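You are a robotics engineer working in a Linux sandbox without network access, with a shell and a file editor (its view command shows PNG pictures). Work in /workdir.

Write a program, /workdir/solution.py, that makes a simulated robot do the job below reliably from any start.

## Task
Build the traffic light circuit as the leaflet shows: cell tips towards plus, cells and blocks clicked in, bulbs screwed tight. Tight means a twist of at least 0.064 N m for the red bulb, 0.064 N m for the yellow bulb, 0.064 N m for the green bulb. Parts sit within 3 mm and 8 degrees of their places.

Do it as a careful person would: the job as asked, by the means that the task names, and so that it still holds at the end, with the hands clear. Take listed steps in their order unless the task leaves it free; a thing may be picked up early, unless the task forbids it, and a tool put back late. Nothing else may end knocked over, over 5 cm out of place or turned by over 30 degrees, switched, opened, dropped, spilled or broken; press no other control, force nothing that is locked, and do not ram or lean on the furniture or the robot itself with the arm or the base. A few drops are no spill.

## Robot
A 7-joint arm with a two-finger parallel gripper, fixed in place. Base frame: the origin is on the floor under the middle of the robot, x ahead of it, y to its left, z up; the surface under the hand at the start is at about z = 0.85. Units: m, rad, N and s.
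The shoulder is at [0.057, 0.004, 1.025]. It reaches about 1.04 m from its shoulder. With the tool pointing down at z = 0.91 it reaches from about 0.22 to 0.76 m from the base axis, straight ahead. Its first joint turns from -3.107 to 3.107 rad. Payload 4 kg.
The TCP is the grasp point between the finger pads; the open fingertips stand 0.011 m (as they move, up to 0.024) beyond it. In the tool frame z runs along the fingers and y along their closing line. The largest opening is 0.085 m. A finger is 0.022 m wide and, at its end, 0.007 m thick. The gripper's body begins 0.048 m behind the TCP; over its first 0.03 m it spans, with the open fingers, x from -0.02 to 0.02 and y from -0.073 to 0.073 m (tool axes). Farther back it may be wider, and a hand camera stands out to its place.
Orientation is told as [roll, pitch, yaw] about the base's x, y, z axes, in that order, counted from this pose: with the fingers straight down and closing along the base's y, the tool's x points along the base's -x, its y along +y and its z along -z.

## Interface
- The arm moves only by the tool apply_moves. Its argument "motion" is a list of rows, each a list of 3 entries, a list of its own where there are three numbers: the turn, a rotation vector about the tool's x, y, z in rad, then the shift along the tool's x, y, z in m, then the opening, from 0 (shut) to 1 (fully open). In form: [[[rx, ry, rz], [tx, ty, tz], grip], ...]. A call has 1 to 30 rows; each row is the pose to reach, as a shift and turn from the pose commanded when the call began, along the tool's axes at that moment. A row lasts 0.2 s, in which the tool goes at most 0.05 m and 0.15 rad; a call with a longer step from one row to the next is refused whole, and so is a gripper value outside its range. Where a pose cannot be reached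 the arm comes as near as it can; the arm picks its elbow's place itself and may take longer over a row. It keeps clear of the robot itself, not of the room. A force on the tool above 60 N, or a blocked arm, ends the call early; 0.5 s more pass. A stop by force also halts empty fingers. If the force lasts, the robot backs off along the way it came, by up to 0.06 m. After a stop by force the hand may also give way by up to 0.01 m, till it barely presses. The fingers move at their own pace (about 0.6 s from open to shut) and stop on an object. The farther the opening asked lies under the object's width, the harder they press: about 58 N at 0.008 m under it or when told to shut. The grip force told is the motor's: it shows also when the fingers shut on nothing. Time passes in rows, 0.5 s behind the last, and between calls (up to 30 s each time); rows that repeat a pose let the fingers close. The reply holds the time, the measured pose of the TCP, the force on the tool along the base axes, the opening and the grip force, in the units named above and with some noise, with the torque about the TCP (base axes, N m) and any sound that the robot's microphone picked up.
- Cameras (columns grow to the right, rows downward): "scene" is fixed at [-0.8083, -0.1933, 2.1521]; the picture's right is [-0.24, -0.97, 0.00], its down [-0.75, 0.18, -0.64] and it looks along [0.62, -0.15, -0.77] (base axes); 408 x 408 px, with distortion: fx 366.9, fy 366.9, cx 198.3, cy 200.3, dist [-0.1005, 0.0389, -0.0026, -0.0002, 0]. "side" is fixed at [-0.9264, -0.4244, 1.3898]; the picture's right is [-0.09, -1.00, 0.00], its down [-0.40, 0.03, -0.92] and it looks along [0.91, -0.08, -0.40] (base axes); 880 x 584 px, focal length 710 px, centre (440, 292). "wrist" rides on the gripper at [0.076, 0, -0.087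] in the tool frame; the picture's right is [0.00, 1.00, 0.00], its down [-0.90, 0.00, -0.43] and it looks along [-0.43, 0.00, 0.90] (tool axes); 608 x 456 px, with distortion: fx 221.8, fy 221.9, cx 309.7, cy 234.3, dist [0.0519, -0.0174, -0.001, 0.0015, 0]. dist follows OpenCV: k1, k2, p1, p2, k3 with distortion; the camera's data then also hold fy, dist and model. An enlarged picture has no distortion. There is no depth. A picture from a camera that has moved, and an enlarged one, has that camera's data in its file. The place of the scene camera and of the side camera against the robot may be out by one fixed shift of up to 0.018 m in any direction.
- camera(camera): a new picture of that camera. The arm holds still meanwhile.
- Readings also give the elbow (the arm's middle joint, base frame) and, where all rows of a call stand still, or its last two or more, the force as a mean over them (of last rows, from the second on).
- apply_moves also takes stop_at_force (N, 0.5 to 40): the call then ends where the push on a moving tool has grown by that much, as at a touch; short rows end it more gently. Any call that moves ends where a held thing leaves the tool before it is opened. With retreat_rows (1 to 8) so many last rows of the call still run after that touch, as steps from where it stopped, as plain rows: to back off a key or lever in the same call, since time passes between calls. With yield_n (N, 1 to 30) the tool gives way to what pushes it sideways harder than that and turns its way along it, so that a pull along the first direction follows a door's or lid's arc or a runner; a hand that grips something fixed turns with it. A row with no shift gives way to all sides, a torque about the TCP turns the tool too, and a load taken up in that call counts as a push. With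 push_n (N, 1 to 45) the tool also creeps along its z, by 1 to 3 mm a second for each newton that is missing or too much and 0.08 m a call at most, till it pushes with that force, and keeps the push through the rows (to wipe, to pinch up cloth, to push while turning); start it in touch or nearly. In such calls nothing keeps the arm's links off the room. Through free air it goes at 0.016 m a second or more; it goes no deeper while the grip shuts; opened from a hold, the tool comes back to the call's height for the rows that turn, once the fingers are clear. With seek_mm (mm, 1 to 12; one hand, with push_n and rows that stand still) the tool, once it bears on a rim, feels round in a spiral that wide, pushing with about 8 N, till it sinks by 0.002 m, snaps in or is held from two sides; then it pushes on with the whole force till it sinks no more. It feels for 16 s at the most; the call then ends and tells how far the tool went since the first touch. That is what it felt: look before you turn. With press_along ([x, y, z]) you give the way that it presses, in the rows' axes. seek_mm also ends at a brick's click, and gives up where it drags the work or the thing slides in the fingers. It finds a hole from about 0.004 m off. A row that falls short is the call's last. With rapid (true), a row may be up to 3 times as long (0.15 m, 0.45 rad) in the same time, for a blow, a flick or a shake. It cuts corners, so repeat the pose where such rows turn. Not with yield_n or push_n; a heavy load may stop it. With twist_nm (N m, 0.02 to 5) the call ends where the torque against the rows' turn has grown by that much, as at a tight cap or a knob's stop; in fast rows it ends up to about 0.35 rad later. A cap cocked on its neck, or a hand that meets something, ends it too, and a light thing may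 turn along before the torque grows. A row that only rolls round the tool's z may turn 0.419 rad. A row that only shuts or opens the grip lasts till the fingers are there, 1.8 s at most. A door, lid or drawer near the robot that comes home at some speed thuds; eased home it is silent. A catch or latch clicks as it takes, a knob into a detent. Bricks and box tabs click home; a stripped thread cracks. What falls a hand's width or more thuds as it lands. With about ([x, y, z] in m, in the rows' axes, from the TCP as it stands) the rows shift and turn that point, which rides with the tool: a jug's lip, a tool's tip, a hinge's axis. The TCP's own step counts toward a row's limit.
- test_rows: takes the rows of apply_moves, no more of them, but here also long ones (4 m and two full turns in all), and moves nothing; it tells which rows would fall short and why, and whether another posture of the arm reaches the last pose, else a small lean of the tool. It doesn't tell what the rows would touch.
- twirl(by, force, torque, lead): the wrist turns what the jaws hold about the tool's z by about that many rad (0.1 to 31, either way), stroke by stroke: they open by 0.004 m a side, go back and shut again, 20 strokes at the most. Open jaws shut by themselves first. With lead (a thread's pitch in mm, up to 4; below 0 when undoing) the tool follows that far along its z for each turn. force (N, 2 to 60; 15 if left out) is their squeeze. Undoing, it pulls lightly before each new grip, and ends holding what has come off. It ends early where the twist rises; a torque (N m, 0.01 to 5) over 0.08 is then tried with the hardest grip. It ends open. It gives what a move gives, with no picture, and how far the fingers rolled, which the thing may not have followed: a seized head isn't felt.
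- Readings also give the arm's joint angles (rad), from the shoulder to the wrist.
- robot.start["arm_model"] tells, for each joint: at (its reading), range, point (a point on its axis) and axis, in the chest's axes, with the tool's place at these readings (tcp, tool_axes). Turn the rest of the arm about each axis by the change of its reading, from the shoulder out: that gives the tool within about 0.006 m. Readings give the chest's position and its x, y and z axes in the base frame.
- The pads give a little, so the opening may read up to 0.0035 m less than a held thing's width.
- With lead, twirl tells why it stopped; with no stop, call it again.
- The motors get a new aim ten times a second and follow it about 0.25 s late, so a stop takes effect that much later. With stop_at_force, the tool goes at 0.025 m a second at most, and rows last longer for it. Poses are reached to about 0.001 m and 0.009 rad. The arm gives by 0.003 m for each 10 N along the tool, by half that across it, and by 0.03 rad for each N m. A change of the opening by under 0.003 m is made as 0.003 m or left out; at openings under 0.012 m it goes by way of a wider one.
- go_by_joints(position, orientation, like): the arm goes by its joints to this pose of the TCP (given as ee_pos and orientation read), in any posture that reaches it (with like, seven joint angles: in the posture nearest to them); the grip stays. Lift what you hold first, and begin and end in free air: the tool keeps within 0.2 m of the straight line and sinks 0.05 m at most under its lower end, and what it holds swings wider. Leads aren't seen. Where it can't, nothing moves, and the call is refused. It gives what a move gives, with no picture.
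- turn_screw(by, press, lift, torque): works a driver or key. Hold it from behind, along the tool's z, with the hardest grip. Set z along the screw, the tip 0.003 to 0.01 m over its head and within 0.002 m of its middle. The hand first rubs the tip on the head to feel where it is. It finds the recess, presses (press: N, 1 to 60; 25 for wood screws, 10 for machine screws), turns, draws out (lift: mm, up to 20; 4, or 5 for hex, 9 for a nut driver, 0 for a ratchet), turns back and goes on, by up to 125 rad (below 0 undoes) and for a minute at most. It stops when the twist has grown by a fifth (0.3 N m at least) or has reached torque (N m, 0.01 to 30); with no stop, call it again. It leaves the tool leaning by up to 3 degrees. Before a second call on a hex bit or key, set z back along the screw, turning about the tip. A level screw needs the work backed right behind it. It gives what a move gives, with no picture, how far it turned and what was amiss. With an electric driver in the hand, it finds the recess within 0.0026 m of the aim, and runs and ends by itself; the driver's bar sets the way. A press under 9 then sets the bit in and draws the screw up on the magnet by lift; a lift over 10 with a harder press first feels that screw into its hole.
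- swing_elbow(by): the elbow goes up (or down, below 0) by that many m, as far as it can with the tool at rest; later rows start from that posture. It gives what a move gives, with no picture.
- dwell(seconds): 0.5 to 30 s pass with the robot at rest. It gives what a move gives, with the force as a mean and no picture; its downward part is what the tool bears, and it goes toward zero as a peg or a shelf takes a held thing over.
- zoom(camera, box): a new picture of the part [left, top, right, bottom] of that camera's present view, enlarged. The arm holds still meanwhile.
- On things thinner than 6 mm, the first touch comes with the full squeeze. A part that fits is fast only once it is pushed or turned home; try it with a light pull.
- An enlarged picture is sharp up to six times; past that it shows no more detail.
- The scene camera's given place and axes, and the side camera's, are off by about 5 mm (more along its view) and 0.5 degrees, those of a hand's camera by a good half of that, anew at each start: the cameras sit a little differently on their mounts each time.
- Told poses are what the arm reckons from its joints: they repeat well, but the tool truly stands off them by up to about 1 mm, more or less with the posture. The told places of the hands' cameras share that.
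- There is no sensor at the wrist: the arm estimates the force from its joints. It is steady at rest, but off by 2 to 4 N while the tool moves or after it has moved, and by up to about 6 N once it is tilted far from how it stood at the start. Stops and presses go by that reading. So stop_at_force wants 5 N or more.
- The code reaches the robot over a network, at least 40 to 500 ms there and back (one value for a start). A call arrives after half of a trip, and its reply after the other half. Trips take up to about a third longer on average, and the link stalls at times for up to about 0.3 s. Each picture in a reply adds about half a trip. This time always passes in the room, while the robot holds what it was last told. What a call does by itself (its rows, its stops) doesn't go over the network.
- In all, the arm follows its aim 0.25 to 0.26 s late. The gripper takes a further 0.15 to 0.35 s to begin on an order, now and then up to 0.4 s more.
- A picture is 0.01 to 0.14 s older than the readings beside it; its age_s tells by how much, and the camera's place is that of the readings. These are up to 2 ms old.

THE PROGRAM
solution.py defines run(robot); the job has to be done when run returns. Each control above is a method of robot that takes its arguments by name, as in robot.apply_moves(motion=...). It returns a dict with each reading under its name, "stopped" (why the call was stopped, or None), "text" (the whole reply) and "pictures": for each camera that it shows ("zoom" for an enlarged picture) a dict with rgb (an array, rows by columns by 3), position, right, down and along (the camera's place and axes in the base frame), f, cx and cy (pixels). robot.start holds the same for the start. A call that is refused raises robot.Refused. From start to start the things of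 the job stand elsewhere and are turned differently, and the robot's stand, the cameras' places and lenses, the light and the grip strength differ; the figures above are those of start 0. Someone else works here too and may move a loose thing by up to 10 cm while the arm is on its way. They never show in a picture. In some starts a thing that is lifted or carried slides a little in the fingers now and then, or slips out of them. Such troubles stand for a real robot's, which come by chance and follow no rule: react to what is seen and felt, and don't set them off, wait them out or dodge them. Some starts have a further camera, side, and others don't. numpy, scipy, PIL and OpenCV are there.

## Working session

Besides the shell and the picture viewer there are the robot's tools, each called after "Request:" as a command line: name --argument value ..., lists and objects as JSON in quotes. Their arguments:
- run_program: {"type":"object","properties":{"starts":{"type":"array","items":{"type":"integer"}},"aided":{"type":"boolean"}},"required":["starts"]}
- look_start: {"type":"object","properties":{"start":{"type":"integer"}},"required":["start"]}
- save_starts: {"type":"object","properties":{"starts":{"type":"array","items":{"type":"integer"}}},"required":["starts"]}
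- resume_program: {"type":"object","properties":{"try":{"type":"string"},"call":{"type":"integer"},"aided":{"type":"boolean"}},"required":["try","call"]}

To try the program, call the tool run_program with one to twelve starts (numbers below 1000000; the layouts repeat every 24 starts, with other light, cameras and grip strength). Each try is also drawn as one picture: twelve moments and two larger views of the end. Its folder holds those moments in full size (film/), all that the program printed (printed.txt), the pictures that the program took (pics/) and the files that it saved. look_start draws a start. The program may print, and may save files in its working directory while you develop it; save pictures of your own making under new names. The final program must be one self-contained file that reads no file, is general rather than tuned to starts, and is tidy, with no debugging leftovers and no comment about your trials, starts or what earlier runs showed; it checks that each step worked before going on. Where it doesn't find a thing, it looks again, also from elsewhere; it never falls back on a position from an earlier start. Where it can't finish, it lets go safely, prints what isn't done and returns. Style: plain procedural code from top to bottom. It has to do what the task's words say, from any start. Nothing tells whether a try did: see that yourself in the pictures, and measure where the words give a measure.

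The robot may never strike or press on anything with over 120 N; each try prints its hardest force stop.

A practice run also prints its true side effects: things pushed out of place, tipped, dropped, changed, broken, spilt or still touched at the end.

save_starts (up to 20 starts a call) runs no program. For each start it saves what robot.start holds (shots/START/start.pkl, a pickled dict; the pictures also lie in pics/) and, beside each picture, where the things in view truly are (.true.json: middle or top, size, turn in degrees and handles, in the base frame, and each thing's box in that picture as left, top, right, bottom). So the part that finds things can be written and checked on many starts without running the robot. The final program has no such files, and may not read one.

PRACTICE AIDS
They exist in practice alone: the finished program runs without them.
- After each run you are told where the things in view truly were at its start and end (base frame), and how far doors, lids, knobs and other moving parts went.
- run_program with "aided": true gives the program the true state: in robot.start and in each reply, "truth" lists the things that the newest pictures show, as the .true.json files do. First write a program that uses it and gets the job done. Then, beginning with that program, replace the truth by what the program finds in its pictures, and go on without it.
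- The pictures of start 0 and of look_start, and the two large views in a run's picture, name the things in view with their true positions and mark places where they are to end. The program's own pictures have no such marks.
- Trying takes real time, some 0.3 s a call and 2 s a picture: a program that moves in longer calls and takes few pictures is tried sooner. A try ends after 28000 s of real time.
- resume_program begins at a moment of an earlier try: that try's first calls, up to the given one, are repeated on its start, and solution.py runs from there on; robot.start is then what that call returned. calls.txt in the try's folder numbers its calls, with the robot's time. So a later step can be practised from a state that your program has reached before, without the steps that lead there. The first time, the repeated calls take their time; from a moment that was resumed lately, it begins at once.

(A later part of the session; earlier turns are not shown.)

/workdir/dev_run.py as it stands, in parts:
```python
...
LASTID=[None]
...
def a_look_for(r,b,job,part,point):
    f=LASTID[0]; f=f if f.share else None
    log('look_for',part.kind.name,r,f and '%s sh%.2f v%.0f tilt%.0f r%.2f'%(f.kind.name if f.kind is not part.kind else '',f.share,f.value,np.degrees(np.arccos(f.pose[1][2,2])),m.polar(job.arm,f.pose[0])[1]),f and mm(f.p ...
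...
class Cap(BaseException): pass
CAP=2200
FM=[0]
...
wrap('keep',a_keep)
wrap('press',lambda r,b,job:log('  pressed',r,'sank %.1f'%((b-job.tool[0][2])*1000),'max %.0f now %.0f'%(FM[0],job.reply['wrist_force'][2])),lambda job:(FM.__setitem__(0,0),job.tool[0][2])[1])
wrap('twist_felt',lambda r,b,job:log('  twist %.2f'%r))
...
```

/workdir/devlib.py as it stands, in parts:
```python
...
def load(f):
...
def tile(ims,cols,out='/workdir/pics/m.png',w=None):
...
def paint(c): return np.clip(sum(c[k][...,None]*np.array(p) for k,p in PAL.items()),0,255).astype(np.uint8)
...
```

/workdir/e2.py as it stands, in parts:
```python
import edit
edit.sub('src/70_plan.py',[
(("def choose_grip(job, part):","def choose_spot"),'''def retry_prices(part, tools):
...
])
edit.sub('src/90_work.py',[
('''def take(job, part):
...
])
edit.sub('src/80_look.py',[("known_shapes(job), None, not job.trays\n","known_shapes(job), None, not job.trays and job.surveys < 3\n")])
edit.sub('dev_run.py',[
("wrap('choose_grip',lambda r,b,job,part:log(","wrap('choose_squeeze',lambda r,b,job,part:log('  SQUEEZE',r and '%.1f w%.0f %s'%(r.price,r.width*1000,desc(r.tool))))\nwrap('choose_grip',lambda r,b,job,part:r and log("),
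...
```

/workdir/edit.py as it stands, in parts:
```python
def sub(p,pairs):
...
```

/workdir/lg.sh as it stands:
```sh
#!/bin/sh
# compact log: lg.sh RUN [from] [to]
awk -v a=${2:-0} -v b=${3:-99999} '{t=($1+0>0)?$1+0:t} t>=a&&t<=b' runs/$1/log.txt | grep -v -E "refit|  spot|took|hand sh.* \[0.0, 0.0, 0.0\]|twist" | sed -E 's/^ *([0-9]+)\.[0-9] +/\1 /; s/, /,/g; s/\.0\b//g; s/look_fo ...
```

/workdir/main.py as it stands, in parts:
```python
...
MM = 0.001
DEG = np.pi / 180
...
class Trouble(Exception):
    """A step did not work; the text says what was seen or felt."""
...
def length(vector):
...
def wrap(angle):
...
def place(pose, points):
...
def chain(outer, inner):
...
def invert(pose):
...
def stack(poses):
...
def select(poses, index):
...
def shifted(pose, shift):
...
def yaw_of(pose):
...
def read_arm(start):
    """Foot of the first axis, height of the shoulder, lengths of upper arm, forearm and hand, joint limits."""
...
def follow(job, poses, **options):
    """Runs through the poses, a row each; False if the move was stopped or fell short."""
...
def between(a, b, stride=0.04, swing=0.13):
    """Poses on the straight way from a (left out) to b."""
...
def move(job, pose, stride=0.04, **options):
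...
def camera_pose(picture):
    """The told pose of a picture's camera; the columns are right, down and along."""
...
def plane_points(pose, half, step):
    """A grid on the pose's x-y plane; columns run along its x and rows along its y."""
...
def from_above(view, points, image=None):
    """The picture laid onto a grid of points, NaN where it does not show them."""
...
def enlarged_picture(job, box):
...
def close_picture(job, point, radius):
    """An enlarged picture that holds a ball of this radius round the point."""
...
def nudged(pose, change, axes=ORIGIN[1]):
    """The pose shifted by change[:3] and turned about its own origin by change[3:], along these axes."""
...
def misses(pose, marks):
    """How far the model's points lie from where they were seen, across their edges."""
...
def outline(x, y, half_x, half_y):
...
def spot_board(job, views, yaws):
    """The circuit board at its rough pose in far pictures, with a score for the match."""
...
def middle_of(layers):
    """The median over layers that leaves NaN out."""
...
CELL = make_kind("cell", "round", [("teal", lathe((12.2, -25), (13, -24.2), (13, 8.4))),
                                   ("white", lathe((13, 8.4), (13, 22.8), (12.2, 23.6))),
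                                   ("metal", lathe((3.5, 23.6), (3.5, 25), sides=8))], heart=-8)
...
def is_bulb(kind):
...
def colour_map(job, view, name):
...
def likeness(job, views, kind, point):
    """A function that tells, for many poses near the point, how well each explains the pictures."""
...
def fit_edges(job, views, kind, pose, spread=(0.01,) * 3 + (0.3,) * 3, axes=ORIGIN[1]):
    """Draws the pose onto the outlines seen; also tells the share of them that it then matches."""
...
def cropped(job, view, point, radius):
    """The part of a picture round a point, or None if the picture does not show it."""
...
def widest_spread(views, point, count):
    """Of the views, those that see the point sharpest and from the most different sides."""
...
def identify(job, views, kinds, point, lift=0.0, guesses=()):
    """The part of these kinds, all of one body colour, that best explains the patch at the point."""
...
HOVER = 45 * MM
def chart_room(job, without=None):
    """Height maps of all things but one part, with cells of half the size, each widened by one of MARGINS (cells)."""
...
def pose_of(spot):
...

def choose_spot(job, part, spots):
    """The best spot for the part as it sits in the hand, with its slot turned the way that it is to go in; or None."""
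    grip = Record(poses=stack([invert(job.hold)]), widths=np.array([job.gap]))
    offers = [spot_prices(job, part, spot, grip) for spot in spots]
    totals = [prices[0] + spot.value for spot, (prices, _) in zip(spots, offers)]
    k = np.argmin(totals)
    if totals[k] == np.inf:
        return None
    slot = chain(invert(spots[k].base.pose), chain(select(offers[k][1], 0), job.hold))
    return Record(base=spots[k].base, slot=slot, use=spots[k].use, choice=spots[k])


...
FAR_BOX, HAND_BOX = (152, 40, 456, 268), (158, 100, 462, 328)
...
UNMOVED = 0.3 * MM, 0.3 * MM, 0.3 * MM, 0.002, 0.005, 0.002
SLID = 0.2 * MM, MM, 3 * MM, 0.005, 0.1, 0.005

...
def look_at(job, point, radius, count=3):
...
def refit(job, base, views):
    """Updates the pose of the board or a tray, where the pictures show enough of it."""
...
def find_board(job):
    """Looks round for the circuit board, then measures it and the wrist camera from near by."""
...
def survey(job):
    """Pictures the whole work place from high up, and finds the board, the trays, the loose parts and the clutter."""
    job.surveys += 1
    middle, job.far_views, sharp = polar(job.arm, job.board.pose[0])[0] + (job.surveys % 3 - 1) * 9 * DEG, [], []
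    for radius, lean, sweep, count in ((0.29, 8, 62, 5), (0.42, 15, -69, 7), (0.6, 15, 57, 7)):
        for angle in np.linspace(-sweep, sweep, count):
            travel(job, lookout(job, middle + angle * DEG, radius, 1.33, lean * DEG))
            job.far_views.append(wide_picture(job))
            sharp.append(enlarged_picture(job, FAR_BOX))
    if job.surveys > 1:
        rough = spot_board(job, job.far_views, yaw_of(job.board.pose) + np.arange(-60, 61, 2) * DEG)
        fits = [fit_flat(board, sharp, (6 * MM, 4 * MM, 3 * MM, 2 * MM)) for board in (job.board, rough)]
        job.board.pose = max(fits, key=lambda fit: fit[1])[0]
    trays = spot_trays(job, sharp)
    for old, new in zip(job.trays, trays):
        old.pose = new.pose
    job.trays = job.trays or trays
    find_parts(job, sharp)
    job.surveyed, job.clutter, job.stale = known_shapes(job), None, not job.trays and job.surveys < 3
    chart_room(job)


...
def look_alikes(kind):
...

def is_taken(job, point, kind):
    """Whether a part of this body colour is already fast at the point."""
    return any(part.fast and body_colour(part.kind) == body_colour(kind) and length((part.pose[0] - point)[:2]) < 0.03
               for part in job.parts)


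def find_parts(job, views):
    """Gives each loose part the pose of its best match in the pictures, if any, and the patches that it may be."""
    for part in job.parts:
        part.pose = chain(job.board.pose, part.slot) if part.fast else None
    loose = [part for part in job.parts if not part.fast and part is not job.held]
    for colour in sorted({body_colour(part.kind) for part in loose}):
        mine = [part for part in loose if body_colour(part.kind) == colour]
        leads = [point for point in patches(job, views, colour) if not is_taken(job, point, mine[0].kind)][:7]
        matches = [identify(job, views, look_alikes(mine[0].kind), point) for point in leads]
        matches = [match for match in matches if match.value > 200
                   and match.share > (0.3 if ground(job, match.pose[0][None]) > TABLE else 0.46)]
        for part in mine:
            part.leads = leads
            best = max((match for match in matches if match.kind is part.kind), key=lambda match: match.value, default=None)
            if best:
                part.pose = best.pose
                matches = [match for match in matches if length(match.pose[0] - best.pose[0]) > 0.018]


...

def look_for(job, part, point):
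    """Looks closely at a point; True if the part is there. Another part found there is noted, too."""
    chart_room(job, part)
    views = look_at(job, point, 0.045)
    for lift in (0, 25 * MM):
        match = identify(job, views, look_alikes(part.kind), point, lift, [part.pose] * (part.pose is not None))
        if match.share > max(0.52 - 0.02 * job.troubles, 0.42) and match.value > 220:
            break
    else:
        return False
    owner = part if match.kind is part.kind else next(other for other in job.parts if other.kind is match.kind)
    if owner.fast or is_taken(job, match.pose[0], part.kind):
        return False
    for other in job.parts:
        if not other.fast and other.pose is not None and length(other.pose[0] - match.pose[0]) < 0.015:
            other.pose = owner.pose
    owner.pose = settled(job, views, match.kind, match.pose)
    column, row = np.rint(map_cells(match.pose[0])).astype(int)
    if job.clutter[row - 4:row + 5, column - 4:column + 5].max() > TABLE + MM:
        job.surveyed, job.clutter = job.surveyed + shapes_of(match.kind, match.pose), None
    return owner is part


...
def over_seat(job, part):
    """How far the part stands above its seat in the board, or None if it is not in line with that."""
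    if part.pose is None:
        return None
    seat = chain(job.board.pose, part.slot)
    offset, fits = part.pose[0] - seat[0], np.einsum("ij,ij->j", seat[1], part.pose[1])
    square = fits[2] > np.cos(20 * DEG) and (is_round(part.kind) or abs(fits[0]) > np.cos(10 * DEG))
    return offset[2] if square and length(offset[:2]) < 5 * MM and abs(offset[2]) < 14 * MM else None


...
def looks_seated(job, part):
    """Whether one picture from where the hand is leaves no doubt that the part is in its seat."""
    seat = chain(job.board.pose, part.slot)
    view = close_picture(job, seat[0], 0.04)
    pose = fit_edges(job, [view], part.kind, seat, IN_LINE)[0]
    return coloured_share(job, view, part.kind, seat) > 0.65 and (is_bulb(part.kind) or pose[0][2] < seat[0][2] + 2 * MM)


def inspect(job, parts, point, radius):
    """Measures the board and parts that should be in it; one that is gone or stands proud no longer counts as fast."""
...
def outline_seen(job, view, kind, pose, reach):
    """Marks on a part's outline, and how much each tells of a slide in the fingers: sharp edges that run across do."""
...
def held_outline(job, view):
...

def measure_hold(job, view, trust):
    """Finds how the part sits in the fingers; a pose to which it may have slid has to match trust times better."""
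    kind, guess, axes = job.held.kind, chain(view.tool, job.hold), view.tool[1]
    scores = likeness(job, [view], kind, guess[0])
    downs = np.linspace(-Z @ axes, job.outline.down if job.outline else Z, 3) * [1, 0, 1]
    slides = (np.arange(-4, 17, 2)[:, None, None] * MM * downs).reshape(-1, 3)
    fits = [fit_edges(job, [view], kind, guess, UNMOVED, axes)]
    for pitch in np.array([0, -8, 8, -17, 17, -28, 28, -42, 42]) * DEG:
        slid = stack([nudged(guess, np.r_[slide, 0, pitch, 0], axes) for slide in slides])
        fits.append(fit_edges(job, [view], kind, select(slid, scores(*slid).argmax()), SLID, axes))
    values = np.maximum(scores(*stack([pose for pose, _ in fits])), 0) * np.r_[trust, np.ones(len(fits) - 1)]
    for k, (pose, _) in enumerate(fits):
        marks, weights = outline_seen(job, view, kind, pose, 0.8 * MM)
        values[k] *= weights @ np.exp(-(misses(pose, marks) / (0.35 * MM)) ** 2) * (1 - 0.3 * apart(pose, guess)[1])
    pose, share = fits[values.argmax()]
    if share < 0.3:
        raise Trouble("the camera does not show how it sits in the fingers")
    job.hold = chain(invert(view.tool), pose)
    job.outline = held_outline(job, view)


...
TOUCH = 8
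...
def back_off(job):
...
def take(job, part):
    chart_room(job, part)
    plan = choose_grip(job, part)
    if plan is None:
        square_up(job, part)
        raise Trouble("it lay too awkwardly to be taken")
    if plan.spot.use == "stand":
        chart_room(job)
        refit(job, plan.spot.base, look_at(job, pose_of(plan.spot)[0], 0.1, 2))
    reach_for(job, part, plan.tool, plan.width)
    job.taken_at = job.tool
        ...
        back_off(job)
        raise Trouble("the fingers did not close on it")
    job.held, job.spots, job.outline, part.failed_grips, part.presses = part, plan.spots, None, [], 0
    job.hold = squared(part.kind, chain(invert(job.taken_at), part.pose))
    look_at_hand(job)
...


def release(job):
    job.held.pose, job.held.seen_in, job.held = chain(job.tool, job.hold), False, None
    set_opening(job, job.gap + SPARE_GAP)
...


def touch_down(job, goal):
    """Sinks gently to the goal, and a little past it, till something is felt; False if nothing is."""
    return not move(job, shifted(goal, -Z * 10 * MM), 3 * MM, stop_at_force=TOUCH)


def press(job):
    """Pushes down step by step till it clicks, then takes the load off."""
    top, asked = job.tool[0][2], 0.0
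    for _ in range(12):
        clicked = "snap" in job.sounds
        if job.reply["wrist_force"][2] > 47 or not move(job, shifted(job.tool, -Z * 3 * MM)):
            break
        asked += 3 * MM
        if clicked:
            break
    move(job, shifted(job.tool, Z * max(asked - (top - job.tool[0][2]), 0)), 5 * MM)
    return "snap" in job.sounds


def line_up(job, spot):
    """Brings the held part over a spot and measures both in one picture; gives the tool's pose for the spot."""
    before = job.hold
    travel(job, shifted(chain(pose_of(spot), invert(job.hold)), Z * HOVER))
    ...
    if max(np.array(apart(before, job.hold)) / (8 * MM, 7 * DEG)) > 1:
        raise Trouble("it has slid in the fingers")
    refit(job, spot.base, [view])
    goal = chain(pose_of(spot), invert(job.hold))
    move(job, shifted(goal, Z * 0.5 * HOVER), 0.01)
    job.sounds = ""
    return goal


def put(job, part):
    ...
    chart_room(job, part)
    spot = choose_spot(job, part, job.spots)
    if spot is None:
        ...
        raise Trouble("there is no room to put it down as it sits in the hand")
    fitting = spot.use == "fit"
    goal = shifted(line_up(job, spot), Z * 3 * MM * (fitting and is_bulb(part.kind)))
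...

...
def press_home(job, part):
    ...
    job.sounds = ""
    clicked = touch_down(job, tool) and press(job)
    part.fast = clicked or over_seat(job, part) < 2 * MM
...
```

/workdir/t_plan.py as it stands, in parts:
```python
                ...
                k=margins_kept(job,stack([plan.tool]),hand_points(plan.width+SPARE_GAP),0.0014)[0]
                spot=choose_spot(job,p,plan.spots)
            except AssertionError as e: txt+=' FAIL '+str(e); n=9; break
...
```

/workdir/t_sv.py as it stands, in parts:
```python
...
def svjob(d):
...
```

View /workdir/pics/m.png

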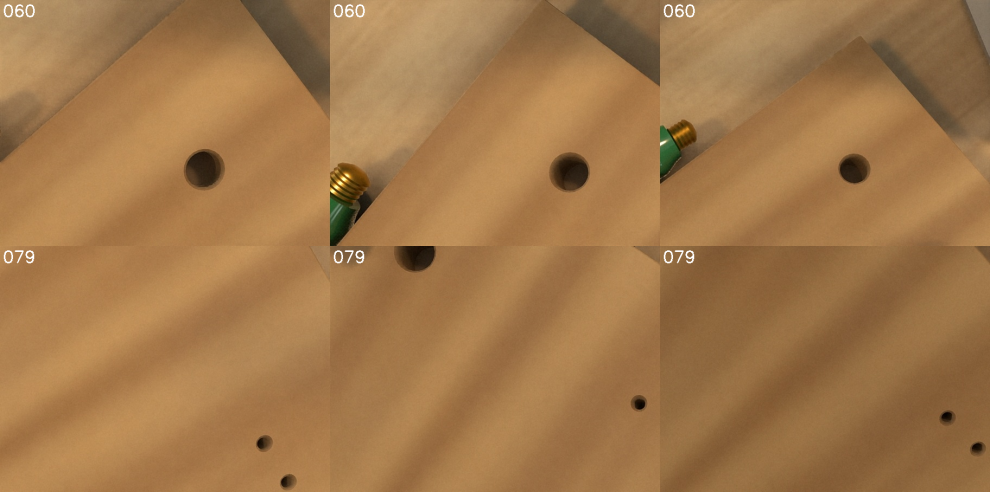

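```bash
cd /workdir; cat > e3.py <<'E'
import edit
edit.sub('src/80_look.py',[
("SLID = 0.2 * MM, MM, 3 * MM, 0.005, 0.1, 0.005","SLID = 0.2 * MM, 0.3 * MM, 3 * MM, 0.002, 0.005, 0.002\nTWISTED = 0.2 * MM, 0.3 * MM, 3 * MM, 0.002, 0.1, 0.002"),
("((0.29, 8, 62, 5), (0.42, 15, -69, 7), (0.6, 15, 57, 7))","((0.3, 12, 62, 5), (0.42, 15, -69, 7), (0.6, 15, 57, 7))"),
("middle + angle * DEG, radius, 1.33, lean * DEG))","middle + angle * DEG, radius, min(1 + radius, 1.33), lean * DEG))"),
(("def look_for(job, part, point):","    owner = part if match.kind"),'''def match_at(job, part, point):
    """The part, or one like it, as close pictures show it at a point, with these pictures; or None."""
    for _ in range(2):
        views = look_at(job, point, 0.045)
        matches = []
        for lift in (0, 25 * MM):
            matches.append(identify(job, views, look_alikes(part.kind), point, lift, [part.pose] * (part.pose is not None)))
            if matches[-1].share > max(0.5 - 0.02 * job.troubles, 0.42) and matches[-1].value > least_value(part.kind):
                return matches[-1], views
        match = max(matches, key=lambda match: match.value)
        if match.value < least_value(part.kind) or match.share < 0.3:
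            break
        point = match.pose[0] + MM
    return None, views


def look_for(job, part, point):
    """Looks closely at a point; True if the part is there. Another part found there is noted, too."""
    chart_room(job, part)
    match, views = match_at(job, part, point)
    if match is None:
        return False
'''),
("match.value > 200\n","match.value > least_value(match.kind)\n"),
("def is_taken",'''def least_value(kind):
    """The likeness that a match must have; a bulb seen from its end is small."""
    return 150 if is_bulb(kind) else 200


def is_taken'''),
('''    seat = chain(job.board.pose, part.slot)
    view = close_picture(job, seat[0], 0.04)
''','''    view = close_picture(job, place(job.board.pose, part.slot[0]), 0.06)
    refit(job, job.board, [view])
    seat = chain(job.board.pose, part.slot)
'''),
("pose[0][2] < seat[0][2] + 2 * MM)\n\n\ndef inspect","pose[0][2] < seat[0][2] + 2.5 * MM)\n\n\ndef inspect"),
])
s=open('src/80_look.py').read()
s=s[:s.index('def measure_hold')]+'''def slid_pose(job, view):
    """The pose to which the part has slid in the fingers, and the share of its outline that then matches."""
    kind, guess, axes = job.held.kind, chain(view.tool, job.hold), view.tool[1]
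    scores = likeness(job, [view], kind, guess[0])
    downs = np.array([-Z @ axes, job.outline.down, Z]) * [1, 0, 1]
    slides = (np.arange(-4, 17, 2)[:, None, None] * MM * downs).reshape(-1, 3)
    fits = [fit_edges(job, [view], kind, guess, UNMOVED, axes)]
    for pitch in [0] if is_bulb(kind) else np.array([0, -7, 7, -16, 16, -27, 27]) * DEG:
        slid = stack([nudged(guess, np.r_[slide, 0, pitch, 0], axes) for slide in slides])
        fits.append(fit_edges(job, [view], kind, select(slid, scores(*slid).argmax()), TWISTED if pitch else SLID, axes))
    values = np.maximum(scores(*stack([pose for pose, _ in fits])), 0)
    for k, (pose, _) in enumerate(fits):
        marks, weights = outline_seen(job, view, kind, pose, 0.8 * MM)
        values[k] *= weights @ np.exp(-(misses(pose, marks) / (0.35 * MM)) ** 2) * (1.2, 1.0, 0.7)[min(k, 2)]
    return fits[values.argmax()]


def holds_nothing(job):
    return job.gap < 0.015 or job.reply["grip_force"] < 4


def look_at_hand(job):
    """Measures the part just taken, and later again if its outline has moved in the picture; returns the picture."""
    if holds_nothing(job):
        raise Trouble("it has slipped out of the fingers")
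    view = enlarged_picture(job, HAND_BOX)
    if job.outline is None:
        pose, share = fit_edges(job, [view], job.held.kind, chain(view.tool, job.hold), UNMOVED, view.tool[1])
    else:
        gaps = length(job.outline.pixels[:, None] - held_outline(job, view).pixels).min(1, initial=np.inf)
        if job.outline.weights @ (gaps < 1.4) > 0.42 * job.outline.weights.sum():
            return view
        pose, share = slid_pose(job, view)
    if share > 0.25:
        job.hold = chain(invert(view.tool), pose)
    job.outline = held_outline(job, view)
    return view
'''
open('src/80_look.py','w').write(s)
edit.sub('src/70_plan.py',[
('''    totals = [prices[0] + spot.value for spot, (prices, _) in zip(spots, offers)]
''','''    totals = [prices[0] + spot.value - 3.5 * (spot is plan.spot) for spot, (prices, _) in zip(spots, offers)]
'''),
("def choose_spot(job, part, spots):","def choose_spot(job, part, plan):"),
("    grip = Record(poses=stack([invert(job.hold)]), widths=np.array([job.gap]))\n","    spots, grip = plan.spots, Record(poses=stack([invert(job.hold)]), widths=np.array([job.gap]))\n"),
])
edit.sub('src/90_work.py',[
("job.held, job.spots, job.outline, part.failed_grips, part.presses = part, plan.spots, None, [], 0","job.held, job.plan, job.outline, part.failed_grips, part.presses = part, plan, None, [], 0"),
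("choose_spot(job, part, job.spots)","choose_spot(job, part, job.plan)"),
(("def touch_down(job, goal):","def line_up"),'''def touch_down(job, goal):
    """Gets plumb over the goal and sinks gently to it, and a little past it, till something is felt; False if nothing is."""
    above = shifted(goal, Z * min(job.tool[0][2] - goal[0][2], 25 * MM))
    way = between(job.tool, above, 5 * MM) + between(above, shifted(goal, -Z * 10 * MM), 3 * MM)
    return not follow(job, way, stop_at_force=TOUCH)


def press(job, force):
    """Pushes down step by step till it clicks or the force is reached, then takes the load off; True at a click."""
    top, asked = job.tool[0][2], 0.0
    for _ in range(12):
        clicked = "snap" in job.sounds
        if job.reply["wrist_force"][2] > force or not move(job, shifted(job.tool, -Z * 3 * MM)):
            break
        asked += 3 * MM
        if clicked:
            break
    move(job, shifted(job.tool, Z * max(asked - (top - job.tool[0][2]), 0)), 5 * MM)
    return "snap" in job.sounds


'''),
('''    goal = chain(pose_of(spot), invert(job.hold))
    move(job, shifted(goal, Z * 0.5 * HOVER), 0.01)
    job.sounds = ""
    return goal
''','''    return chain(pose_of(spot), invert(job.hold))


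def sink_into(job, spot, goal, clicks):
    """Lowers the held part onto its spot, feeling for the holes if it stops short; False if it does not get there."""
    job.sounds, deep_enough = "", goal[0][2] + 7.5 * MM
    if not touch_down(job, goal):
        return False
    if spot.use == "lay" or (clicks and press(job, 22)):
        return True
    if job.tool[0][2] > deep_enough:
        follow(job, [job.tool] * 2, push_n=22 if clicks else 11, seek_mm=4, press_along=(-Z @ job.tool[1]).tolist())
    if clicks and job.tool[0][2] < deep_enough + 7 * MM * (job.held.kind is CELL) and press(job, 47):
        return True
    return goal[0][2] - 4.5 * MM < job.tool[0][2] < deep_enough
'''),
(("    fitting = spot.use","    release(job)\n    part.seen_in"),'''    fitting, bulb = spot.use == "fit", is_bulb(part.kind)
    goal = shifted(line_up(job, spot), Z * 3 * MM * (fitting and bulb))
    if not sink_into(job, spot, goal, fitting and not bulb) or holds_nothing(job):
        back_off(job)
        spot.choice.value += 5 * (not fitting)
        raise Trouble(f"it does not go onto its place on the {spot.base.name}")
    part.fast = fitting and not bulb and "snap" in job.sounds
'''),
("touch_down(job, tool) and press(job)","touch_down(job, tool) and press(job, 47)"),
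("> 1:\n        raise Trouble(\"it has slid in the fingers\")","> 1:\n        raise Trouble(\"it has slid far in the fingers\")"),
])
edit.sub('dev_run.py',[("wrap('press',lambda r,b,job:","wrap('press',lambda r,b,job,f:"),("lambda job:(FM","lambda job,f:(FM"),("CAP=2200","CAP=2900"),
("f=LASTID[0]; f=f if f.share else None","f=LASTID[0]; f=f if f and f.share else None")])
E
python3 e3.py; sed -i 's/choose_spot(job,p,plan.spots)/choose_spot(job,p,plan)/' t_plan.py; ./mkdev.sh; python3 -m pyflakes main.py; sed -n '/^def sink_into/,/^def upright_over/p' main.py; grep -n "least_value(match" -B2 -A2 main.py
```

```text
def sink_into(job, spot, goal, clicks):
    """Lowers the held part onto its spot, feeling for the holes if it stops short; False if it does not get there."""
    job.sounds, deep_enough = "", goal[0][2] + 7.5 * MM
    if not touch_down(job, goal):
        return False
    if spot.use == "lay" or (clicks and press(job, 22)):
        return True
    if job.tool[0][2] > deep_enough:
        follow(job, [job.tool] * 2, push_n=22 if clicks else 11, seek_mm=4, press_along=(-Z @ job.tool[1]).tolist())
    if clicks and job.tool[0][2] < deep_enough + 7 * MM * (job.held.kind is CELL) and press(job, 47):
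        return True
    return goal[0][2] - 4.5 * MM < job.tool[0][2] < deep_enough


def put(job, part):
    """Puts the held part into the board or, if it is not held the right way for that, onto a tray."""
    chart_room(job, part)
    spot = choose_spot(job, part, job.plan)
    if spot is None:
        put_back(job)
        raise Trouble("there is no room to put it down as it sits in the hand")
    fitting, bulb = spot.use == "fit", is_bulb(part.kind)
    goal = shifted(line_up(job, spot), Z * 3 * MM * (fitting and bulb))
    if not sink_into(job, spot, goal, fitting and not bulb) or holds_nothing(job):
        back_off(job)
        spot.choice.value += 5 * (not fitting)
        raise Trouble(f"it does not go onto its place on the {spot.base.name}")
    part.fast = fitting and not bulb and "snap" in job.sounds
    release(job)
    part.seen_in = fitting and looks_seated(job, part)


def upright_over(job, point, yaws):
1354-        leads = [point for point in patches(job, views, colour) if not is_taken(job, point, mine[0].kind)][:7]
1355-        matches = [identify(job, views, look_alikes(mine[0].kind), point) for point in leads]
1356:        matches = [match for match in matches if match.value > least_value(match.kind)
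1357-                   and match.share > (0.3 if ground(job, match.pose[0][None]) > TABLE else 0.46)]
1358-        for part in mine:
python3.13: No module named pyflakes
```

```bash
cd /workdir; python3 - <<'E'
import edit
edit.sub('src/80_look.py',[("match.value > least_value(match.kind)\n","match.value > least_value(mine[0].kind)\n")])
edit.sub('src/90_work.py',[('''    job.sounds, deep_enough = "", goal[0][2] + 7.5 * MM
''','''    job.sounds, deep_enough = "", goal[0][2] + (14 if clicks and job.held.kind is CELL else 7.5) * MM
'''),(" < deep_enough + 7 * MM * (job.held.kind is CELL) and"," < deep_enough and")])
E
./mkdev.sh
```

```text
(no output)
```

Request:
run_program --starts '[5,7,8,16]' --aided true

```text
start 5: the program ran to its end; ended at 1353 s after 832 calls; force stops 0; side effects: none; picture: runs/023_start5/film.png
truly, at the start (base frame, m): circuit board middle [0.48, -0.1, 0.871], turned -90.0 degrees; round cell middle [0.484, -0.45, 0.881], turned 49.0 degrees; round cell middle [0.642, -0.559, 0.863], turned -143.0 degrees; fuse block middle [0.425, -0.47, 0.875], turned -90.0 degrees; red bulb holder middle [0.516, 0.199, 0.879], turned -93.0 degrees; yellow bulb holder middle [0.511, 0.119, 0.879], turned -93.0 degrees; green bulb holder middle [0.521, 0.279, 0.879], turned -93.0 degrees; red bulb middle [0.54, -0.39, 0.877], turned -90.0 degrees; yellow bulb middle [0.626, -0.243, 0.864], turned -23.0 degrees; green bulb middle [0.61, -0.399, 0.864], turned 83.0 degrees; red button block middle [0.513, 0.046, 0.862], turned -172.0 degrees; yellow button block middle [0.699, 0.117, 0.862], turned -24.0 degrees; green button block middle [0.406, 0.205, 0.876], turned -93.0 degrees; board marker middle [0.635, -0.03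, 0.859], turned 94.0 degrees; big barcoded slide box middle [0.72, -0.21, 0.877], turned -86.0 degrees; bulb board middle [0.48, -0.39, 0.862], turned -90.0 degrees
truly, at the end (base frame, m): circuit board middle [0.48, -0.1, 0.871], turned -90.0 degrees; round cell middle [0.548, -0.071, 0.887], turned -90.0 degrees; round cell middle [0.548, -0.129, 0.887], turned -91.0 degrees; fuse block middle [0.478, -0.195, 0.878], turned -91.0 degrees; red bulb holder middle [0.479, -0.015, 0.882], turned -90.0 degrees; yellow bulb holder middle [0.478, -0.075, 0.883], turned -90.0 degrees; green bulb holder middle [0.478, -0.135, 0.882], turned -90.0 degrees; red bulb middle [0.479, -0.015, 0.915], turned -141.0 degrees; yellow bulb middle [0.478, -0.075, 0.915], turned -50.0 degrees; green bulb middle [0.478, -0.135, 0.915], turned 24.0 degrees; red button block middle [0.422, -0.015, 0.88], turned 89.0 degrees; yellow button block middle [0.422, -0.075, 0.88], turned -90.0 degrees; green button block middle [0.422, -0.135, 0.88], turned -91.0 degrees
blue fuse block: it is not where it was looked for
green bulb: it no longer lies as it did
The circuit is built.

start 7: the program ran to its end; ended at 36 s after 23 calls; force stops 0; side effects: none; picture: runs/023_start7/film.png
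truly, at the start (base frame, m): circuit board middle [0.279, -0.306, 0.871], turned 47.0 degrees; round cell middle [-0.054, -0.517, 0.881], turned -145.0 degrees; round cell middle [0.172, -0.583, 0.881], turned -3.0 degrees; fuse block middle [0.001, -0.537, 0.875], turned -134.0 degrees; red bulb holder middle [0.67, -0.055, 0.866], turned 45.0 degrees; yellow bulb holder middle [0.388, -0.03, 0.865], turned 132.0 degrees; green bulb holder middle [0.605, -0.081, 0.879], turned -135.0 degrees; red bulb middle [0.02, -0.398, 0.864], turned 81.0 degrees; yellow bulb middle [0.195, -0.503, 0.877], turned -134.0 degrees; green bulb middle [0.083, -0.617, 0.877], turned -134.0 degrees; red button block middle [0.351, -0.155, 0.862], turned -134.0 degrees; yellow button block middle [0.562, 0.106, 0.862], turned 81.0 degrees; green button block middle [0.636, -0.266, 0.862], turned -53.0 degrees; bulb board middle [0.096, -0.518, 0.862], turned -134.0 degrees; clock box middle [0.276, -0.686, 0.89], turned -143.0 degrees
truly, at the end (base frame, m): circuit board middle [0.279, -0.306, 0.871], turned 47.0 degrees; round cell middle [-0.054, -0.517, 0.881], turned -145.0 degrees; round cell middle [0.172, -0.583, 0.881], turned -3.0 degrees; fuse block middle [0.001, -0.537, 0.875], turned -134.0 degrees; red bulb holder middle [0.67, -0.055, 0.866], turned 45.0 degrees; yellow bulb holder middle [0.388, -0.03, 0.865], turned 132.0 degrees; green bulb holder middle [0.605, -0.081, 0.879], turned -135.0 degrees; red bulb middle [0.02, -0.398, 0.864], turned 81.0 degrees; yellow bulb middle [0.195, -0.503, 0.877], turned -134.0 degrees; green bulb middle [0.083, -0.617, 0.877], turned -134.0 degrees; red button block middle [0.351, -0.155, 0.862], turned -134.0 degrees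; yellow button block middle [0.562, 0.106, 0.862], turned 81.0 degrees; green button block middle [0.636, -0.266, 0.862], turned -53.0 degrees
Stopped: the arm did not get there: out of reach
Not done: round cell, round cell, blue fuse block, red holder, yellow holder, green holder, red bulb, yellow bulb, green bulb, red button block, yellow button block, green button block

start 8: the program ran to its end; ended at 2030 s after 1166 calls; force stops 0; side effects: none; picture: runs/023_start8/film.png
truly, at the start (base frame, m): circuit board middle [0.377, -0.426, 0.871], turned -133.0 degrees; round cell middle [0.177, -0.778, 0.881], turned 10.0 degrees; round cell middle [0.365, -0.597, 0.863], turned -40.0 degrees; fuse block middle [0.132, -0.497, 0.862], turned 125.0 degrees; red bulb holder middle [0.64, -0.372, 0.865], turned -53.0 degrees; yellow bulb holder middle [0.564, -0.072, 0.866], turned 135.0 degrees; green bulb holder middle [0.675, -0.223, 0.879], turned -135.0 degrees; red bulb middle [0.269, -0.752, 0.864], turned 136.0 degrees; yellow bulb middle [0.269, -0.636, 0.877], turned -135.0 degrees; green bulb middle [0.269, -0.541, 0.864], turned -63.0 degrees; red button block middle [0.498, -0.132, 0.865], turned 163.0 degrees; yellow button block middle [0.726, -0.135, 0.862], turned 45.0 degrees; green button block middle [0.541, -0.202, 0.876], turned -135.0 degrees; bulb board middle [0.17, -0.651, 0.862], turned -135.0 degrees
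truly, at the end (base frame, m): circuit board middle [0.377, -0.427, 0.871], turned -133.0 degrees; round cell middle [0.447, -0.452, 0.887], turned -133.0 degrees; round cell middle [0.407, -0.494, 0.887], turned -133.0 degrees; fuse block middle [0.311, -0.495, 0.878], turned 47.0 degrees; red bulb holder middle [0.434, -0.363, 0.882], turned 47.0 degrees; yellow bulb holder middle [0.393, -0.407, 0.882], turned -133.0 degrees; green bulb holder middle [0.352, -0.451, 0.883], turned -133.0 degrees; red bulb middle [0.434, -0.363, 0.915], turned 161.0 degrees; yellow bulb middle [0.393, -0.407, 0.915], turned 128.0 degrees; green bulb middle [0.352, -0.451, 0.915], turned 1.0 degrees; red button block middle [0.393, -0.325, 0.88], turned -133.0 degrees; yellow button block middle [0.352, -0.369, 0.88], turned -133.0 degrees; green button block middle [0.311, -0.412, 0.88], turned -133.0 degrees; plug block board middle [0.582, -0.237, 0.859], turned -135.0 degrees; board marker middle [0.534, -0.506, 0.859], turned 49.0 degrees
red holder: the fingers met something on the way down
red holder: the fingers met something on the way down
red holder: the fingers met something on the way down
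red holder: it no longer lies as it did
red holder: it is not where it was looked for
yellow holder: it is not where it was looked for
The circuit is built.

start 16: the program ran to its end; ended at 2900 s after 2063 calls; force stops 0; side effects: lights key green is still touched; picture: runs/023_start16/film.png
truly, at the start (base frame, m): circuit board middle [0.445, -0.375, 0.871], turned -135.0 degrees; round cell middle [0.305, -0.787, 0.863], turned -153.0 degrees; round cell middle [0.197, -0.48, 0.881], turned 55.0 degrees; fuse block middle [0.145, -0.598, 0.875], turned -135.0 degrees; red bulb holder middle [0.807, -0.2, 0.865], turned -45.0 degrees; yellow bulb holder middle [0.577, -0.306, 0.866], turned -135.0 degrees; green bulb holder middle [0.746, -0.152, 0.879], turned -135.0 degrees; red bulb middle [0.283, -0.622, 0.877], turned -135.0 degrees; yellow bulb middle [0.306, -0.44, 0.864], turned 163.0 degrees; green bulb middle [0.384, -0.617, 0.864], turned 29.0 degrees; red button block middle [0.555, -0.188, 0.876], turned -135.0 degrees; yellow button block middle [0.668, -0.074, 0.876], turned -135.0 degrees; green button block middle [0.514, -0.119, 0.865], turned 120.0 degrees; bulb board middle [0.24, -0.58, 0.862], turned -135.0 degrees; big barcoded slide box middle [0.537, -0.622, 0.877], turned -131.0 degrees; board marker middle [0.604, -0.435, 0.859], turned 49.0 degrees
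truly, at the end (base frame, m): circuit board middle [0.445, -0.375, 0.871], turned -135.0 degrees; round cell middle [0.473, -0.444, 0.887], turned -136.0 degrees; round cell middle [0.514, -0.403, 0.887], turned -135.0 degrees; fuse block middle [0.377, -0.441, 0.878], turned -136.0 degrees; red bulb holder middle [0.505, -0.314, 0.882], turned -135.0 degrees; yellow bulb holder middle [0.462, -0.356, 0.882], turned 45.0 degrees; green bulb holder middle [0.419, -0.399, 0.882], turned -135.0 degrees; red bulb middle [0.505, -0.314, 0.915], turned 16.0 degrees; yellow bulb middle [0.337, -0.471, 0.862], turned -38.0 degrees; green bulb middle [0.419, -0.399, 0.915], turned 131.0 degrees; red button block middle [0.465, -0.274, 0.88], turned -136.0 degrees; yellow button block middle [0.422, -0.316, 0.88], turned -136.0 degrees; green button block middle [0.514, -0.119, 0.865], turned 120.0 degrees; plug block board middle [0.651, -0.169, 0.859], turned -135.0 degrees; board marker middle [0.604, -0.435, 0.859], turned 49.0 degrees; parcel tape roll middle [0.877, -0.255, 0.874], turned 45.0 degrees
kwardly to be taken
yellow bulb: it lay too awkwardly to be taken
yellow bulb: it lay too awkwardly to be taken
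red button block: it is not where it was looked for
red button block: it is not where it was looked for
red button block: it is not where it was looked for
red button block: it is not where it was looked for
red button block: it is not where it was looked for
red button block: it is not where it was looked for
red button block: it is not where it was looked for
yellow button block: it is not where it was looked for
yellow button block: it is not where it was looked for
yellow button block: it is not where it was looked for
yellow button block: it is not where it was looked for
CAP
```

```bash
cd /workdir; for d in runs/023*; do echo $d $(tail -n1 $d/log.txt); done
```

```text
runs/023_start16 2900.1 cpu 573 wall 3274
runs/023_start5 1353.0 cpu 149 wall 1565
runs/023_start7 36.3 cpu 1 wall 28
runs/023_start8 2029.9 cpu 188 wall 2260
```

```bash
cd /workdir
cut -c1-200 runs/023_start7/log.txt | head -12; echo; ./lg.sh 023_start16 | grep -v -E "reached|seated.*True|pressed|grip 0 |hand sh|touch left" | awk '!(/LF/ && /True sh0.[6789]/ && /err\[-?[01],-?[01],-?[01]\]/)' | cut -c1-105 | awk '{k=$0; sub(/^[0-9]+ /,"",k)} k!=p{print} {p=k}' | awk 'NR>8' | head -60
```

```text
   6.2   UNWIND from [-1.61, 0.15, 0.04, 1.51, -0.0, 1.48, -1.49] to [-1.57, -0.27, 0.05, 1.62, 0.02, 1.35, -0.02]
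  27.0     SHORT n: row 13 (row 13: the arm would meet the robot's body; short by 0.025 m and 0.07 rad) [0.4, -0.3, -0.5, 1.6, -0.4, 1.4, 0.4]
  28.9     SHORT n: row 2 (row 2: the arm would meet the robot's body; short by 0.038 m and 0.122 rad) [0.4, -0.3, -0.5, 1.6, -0.4, 1.4, 0.4]
  33.1   UNWIND from [0.38, -0.34, -0.54, 1.6, -0.35, 1.42, 0.4] to [1.0, -0.26, -0.02, 1.61, -0.02, 1.35, 0.03]
  34.5     SHORT n: row 4 (row 4: the arm would meet the robot's body; short by 0.014 m and 0.035 rad) [1.1, -0.3, -0.1, 1.6, -0.1, 1.4, 0.1]
  35.6     SHORT n: row 2 (row 2: the arm would meet the robot's body; short by 0.039 m and 0.122 rad) [1.1, -0.3, -0.1, 1.6, -0.1, 1.4, 0.1]
Stopped: the arm did not get there: out of reach
Not done: round cell, round cell, blue fuse block, red holder, yellow holder, green holder, red bulb, yellow bulb, green bulb, red button block, yellow button block, green button block
  36.3 cpu 1 wall 28

278 grip 5.1 w40 +22/0 m5 > lay
318 grip 2.9 w40 +60/0 m5 > stand
400 grip 2.1 w40 +29/0 m4 > stand
481 LF green holder True sh0.57 v551 tilt1 r0.70 [-1.1,1.3,-0.3] err[1,0,0] tt0 d042
481 grip 0.2 w24 +8/0 m5 > fit
644 LF yellow bulb True sh0.66 v594 tilt94 r0.50 [1,-0,-0.7] err[2,0,0] tt96 d053
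644 grip 13.4 w45 +17/17 m2 > lay
yellow bulb: the fingers did not close on it
668 SQUEEZE 0.5 w43 +25/0
yellow bulb: it lay too awkwardly to be taken
700 LF yellow bulb True sh0.61 v525 tilt74 r0.51 [2.4,-3.9,-0.1] err[2,0,1] tt73 d057
700 SQUEEZE 0.6 w44 -25/0
yellow bulb: it lay too awkwardly to be taken
729 SQUEEZE 0.7 w44 +0/0
yellow bulb: it lay too awkwardly to be taken
753 LF yellow bulb True sh0.72 v556 tilt73 r0.52 [4.2,-2.7,0.3] err[2,-1,1] tt73 d061
753 SQUEEZE 0.5 w43 +25/0
yellow bulb: it lay too awkwardly to be taken
782 LF yellow bulb True sh0.70 v542 tilt72 r0.52 [2.3,-3.5,-0.3] err[2,-1,1] tt73 d063
782 SQUEEZE 0.6 w43 -25/0
yellow bulb: it lay too awkwardly to be taken
811 LF yellow bulb True sh0.72 v563 tilt74 r0.53 [2.7,-3.4,-0.7] err[2,0,0] tt73 d065
811 SQUEEZE 0.7 w42 +0/0
yellow bulb: it lay too awkwardly to be taken
837 LF yellow bulb True sh0.61 v498 tilt73 r0.53 [2.3,-3.2,-0.7] err[2,-1,0] tt73 d067
837 SQUEEZE 0.7 w39 +0/0
yellow bulb: it lay too awkwardly to be taken
866 LF yellow bulb True sh0.76 v564 tilt77 r0.53 [2.6,0.2,0.5] err[2,-1,1] tt73 d069
866 SQUEEZE 0.9 w37 +25/0
yellow bulb: it lay too awkwardly to be taken
896 LF yellow bulb True sh0.79 v593 tilt73 r0.54 [1,-0.9,0.1] err[2,0,0] tt73 d071
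896 SQUEEZE 0.9 w40 +25/0
yellow bulb: it lay too awkwardly to be taken
925 LF green bulb True sh0.67 v543 tilt96 r0.70 [1,-0.5,-2] err[2,-1,-1] tt96 d073
925 grip 8.9 w45 +10/6 m4 > lay
953 grip 2.6 w27 -34/0 m5 > stand
996 LF green bulb True sh0.65 v324 tilt1 r0.66 [0.5,-0.3,0.1] err[2,0,-1] tt0 d081
1098 LF red button False sh0.23 v109 tilt169 r0.70 [-0.3,1.6,-0.3] d087
red button: it is not where it was looked for
1171 survey [[237.6,-583.5],[651.9,-170.2]] missing ['red button','yellow button block']
1205 LF red button False green button block sh0.66 v850 tilt109 r0.47 [1.9,-0.5,-8.4] d088
1227 LF red button False yellow button block sh0.21 v367 tilt173 r0.17 [-35.9,66.3,24.6] d089
1243 LF red button False yellow button block sh0.24 v116 tilt151 r0.70 [-2.6,-2.8,-8.9] d090
1259 LF red button False sh0.05 v-72 tilt174 r0.18 [-24.8,16.3,15.6] d091
1269 LF red button False sh0.08 v228 tilt148 r0.16 [-20.2,25.7,26.5] d092
red button: it is not where it was looked for
1337 survey [[237.5,-583.6],[651.9,-170.1]] missing ['red button','yellow button block']
1369 LF red button False green button block sh0.86 v1017 tilt109 r0.47 [1.7,-0.5,-8.6] d093
1385 LF red button False sh0.06 v-345 tilt95 r0.83 [7.6,-2.1,5.7] d094
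1400 LF red button False sh0.21 v75 tilt161 r0.70 [3.9,0.6,-6.9] d095
1413 LF red button False yellow button block sh0.20 v299 tilt139 r0.18 [-27.6,-27.9,18.2] d096
1426 LF red button False yellow button block sh0.12 v47 tilt156 r0.23 [16.3,-7.2,26.7] d097
red button: it is not where it was looked for
1498 survey [[237.6,-583.5],[652.2,-170.2]] missing ['red button','yellow button block']
1528 LF red button False green button block sh0.74 v915 tilt107 r0.47 [2,-0.4,-8.3] d098
1540 LF red button False yellow button block sh0.28 v115 tilt152 r0.70 [-2.8,0.1,-8.1] d099
1558 LF red button False yellow button block sh0.20 v395 tilt112 r0.22 [-34,15.6,20.9] d100
1573 LF red button False green button block sh0.13 v215 tilt157 r0.15 [-33.5,27.6,9.9] d101
1586 LF red button False yellow button block sh0.18 v296 tilt165 r0.18 [-32.2,26.9,21.9] d102
red button: it is not where it was looked for
```

```bash
cd /workdir; cat t_sv.py; grep -c . runs/023_start7/calls.txt; cut -c1-150 runs/023_start7/calls.txt | head -24; python3 - <<'E'
import pickle,numpy as np
for s in range(24):
    st=pickle.load(open(f'shots/{s}/start.pkl','rb')); p=st['ee_pos']; print(s,'%.0f'%np.degrees(np.arctan2(p[1],p[0]-.057)),'%.2f'%st['joint angles'][0],end=' | ')
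E
```

```text
import sys,glob,pickle,numpy as np,main as m,devlib
def svjob(d):
    job,vs=devlib.run_job(sorted(glob.glob(d+'/*.pkl')))
    job.arm=m.read_arm(pickle.load(open('shots/%d/start.pkl'%(int(d.split('start')[1].split('/')[0])%24),'rb'))); job.parts=m.parts_in_order()
    return job,[v for v in vs if v.dist is None],[v for v in vs if v.dist is not None]
if __name__=='__main__':
  for d in sys.argv[2:]:
    job,sharp,wide=svjob(d)
    for c in sys.argv[1].split(','):
        for p in m.patches(job,sharp,c)[:7]:
            r=m.identify(job,sharp,[k for k in m.KINDS if m.body_colour(k)==c],p)
            n=sum(m.cropped(job,v,p,.05) is not None for v in sharp)
            print(c,np.round(p[:2],3),n,r.share and '%s %s tilt%.0f sh%.2f v%.0f'%(r.kind.name,np.round(r.pose[0],3),np.degrees(np.arccos(r.pose[1][2,2])),r.share,r.value))
19
1 1.2 s apply_moves
2 6.2 s go_by_joints
3 7.1 s apply_moves
4 7.2 s camera
5 9.6 s apply_moves
6 9.7 s camera
7 13.6 s apply_moves
8 14.5 s swing_elbow
9 14.5 s camera
10 22.9 s apply_moves
11 27.0 s apply_moves
12 27.9 s swing_elbow
13 28.9 s apply_moves
14 29.7 s swing_elbow
15 30.5 s apply_moves
16 33.1 s go_by_joints
17 34.5 s apply_moves
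18 35.6 s apply_moves
19 36.3 s apply_moves
0 -8 -2.44 | 1 -10 0.05 | 2 -26 -0.06 | 3 9 -0.61 | 4 -56 -0.73 | 5 -17 0.07 | 6 6 1.93 | 7 -93 -1.61 | 8 -97 -1.33 | 9 8 -0.60 | 10 -16 0.01 | 11 -24 0.01 | 12 -82 -1.44 | 13 -19 0.08 | 14 -25 0.02 | 15 -9 0.53 | 16 -66 -0.97 | 17 -38 -0.20 | 18 -2 1.90 | 19 -46 -0.42 | 20 -30 0.00 | 21 23 0.08 | 22 28 0.28 | 23 -75 -0.94 | 
```

```bash
cd /workdir; ls runs/023_start7/pics runs/023_start7/film | head -30 | tr '\n' ' '; python3 - <<'E'
import cv2,glob,devlib
f=sorted(glob.glob('runs/023_start7/pics/*wrist.png'))[-3:]+sorted(glob.glob('runs/023_start7/film/*'))[-1:]
devlib.tile([cv2.imread(x)[...,::-1] for x in f],4,w=400)
E
python3 t_sv.py black runs/023_start16/sv2
```

```text
runs/023_start7/film: 00_0s.png 01_6s.png 02_6s.png 03_14s.png 04_14s.png 05_23s.png 06_23s.png 07_29s.png 08_29s.png 09_35s.png 10_35s.png 11_36s.png  runs/023_start7/pics: 000_scene.json 000_scene.png 000_side.json 000_side.png 000_wrist.json 000_wrist.png 005_wrist.json 005_wrist.png 007_wrist.json 007_wrist.png 011_wrist.json 011_wrist.png black [ 0.512 -0.118] 5 green button block [ 0.515 -0.119  0.863] tilt108 sh0.80 v918
black [ 0.254 -0.013] 0 0.0
black [ 0.632 -0.397] 3 yellow button block [ 0.631 -0.401  0.862] tilt154 sh0.45 v172
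black [ 0.254 -0.076] 0 0.0
black [ 0.218 -0.115] 0 0.0
black [ 0.134 -0.181] 0 0.0
black [0.254 0.047] 0 0.0
```

View /workdir/pics/m.png

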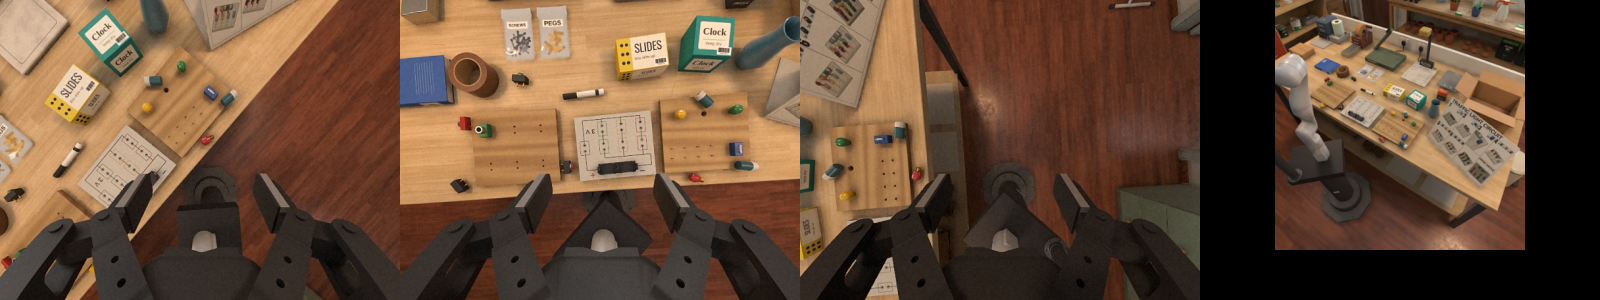

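```bash
cd /workdir; cat > t_b.py <<'E'
import glob,json,cv2,pickle,numpy as np,devlib,t_sv,main as m
from main import *
job=Record(arm=read_arm(pickle.load(open('shots/7/start.pkl','rb'))))
vs=[]
for f in sorted(glob.glob('runs/023_start7/pics/*wrist.json'))[1:]:
    p=json.load(open(f)); told=camera_pose(p); R=told[1]@np.array([[0,1,0],[-.9,0,-.43],[-.43,0,.9]])
    vs.append(Record(rgb=cv2.imread(f[:-4]+'png')[...,::-1].copy(),told=told,pose=told,focal=np.array([p['f'],p['fy']]),centre=np.array([p['cx'],p['cy']])-.5,dist=p['dist'],tool=(told[0],R)))
b=spot_board(job,vs,np.arange(0,360,3)*DEG); print(b.score,b.pose[0],yaw_of(b.pose)/DEG)
job,sharp,wide=t_sv.svjob('runs/023_start16/sv2')
pts=plane_points((np.array([.58,-.17,.873]),np.eye(3)),(.2,.15),.001)
rgb=np.nan_to_num(middle_of([from_above(v,pts) for v in sharp])).astype(np.uint8)
has=np.nan_to_num(middle_of([from_above(v,pts,colour_map(job,v,'black')) for v in sharp]))
v=widest_spread([c for c in (cropped(job,v,np.array([.555,-.188,.88]),.04) for v in sharp) if c],np.array([.555,-.188,.88]),3)
devlib.tile([rgb,(has*255).astype(np.uint8),np.vstack([np.hstack([cv2.resize(x.rgb,(150,150)) for x in v]),np.hstack([cv2.resize(devlib.paint(x.colours),(150,150)) for x in v])])],3)
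E
python3 t_b.py
```

```text
0.13947156071662903 [ 0.284    -0.308012  0.871   ] 45.00000000000001
```

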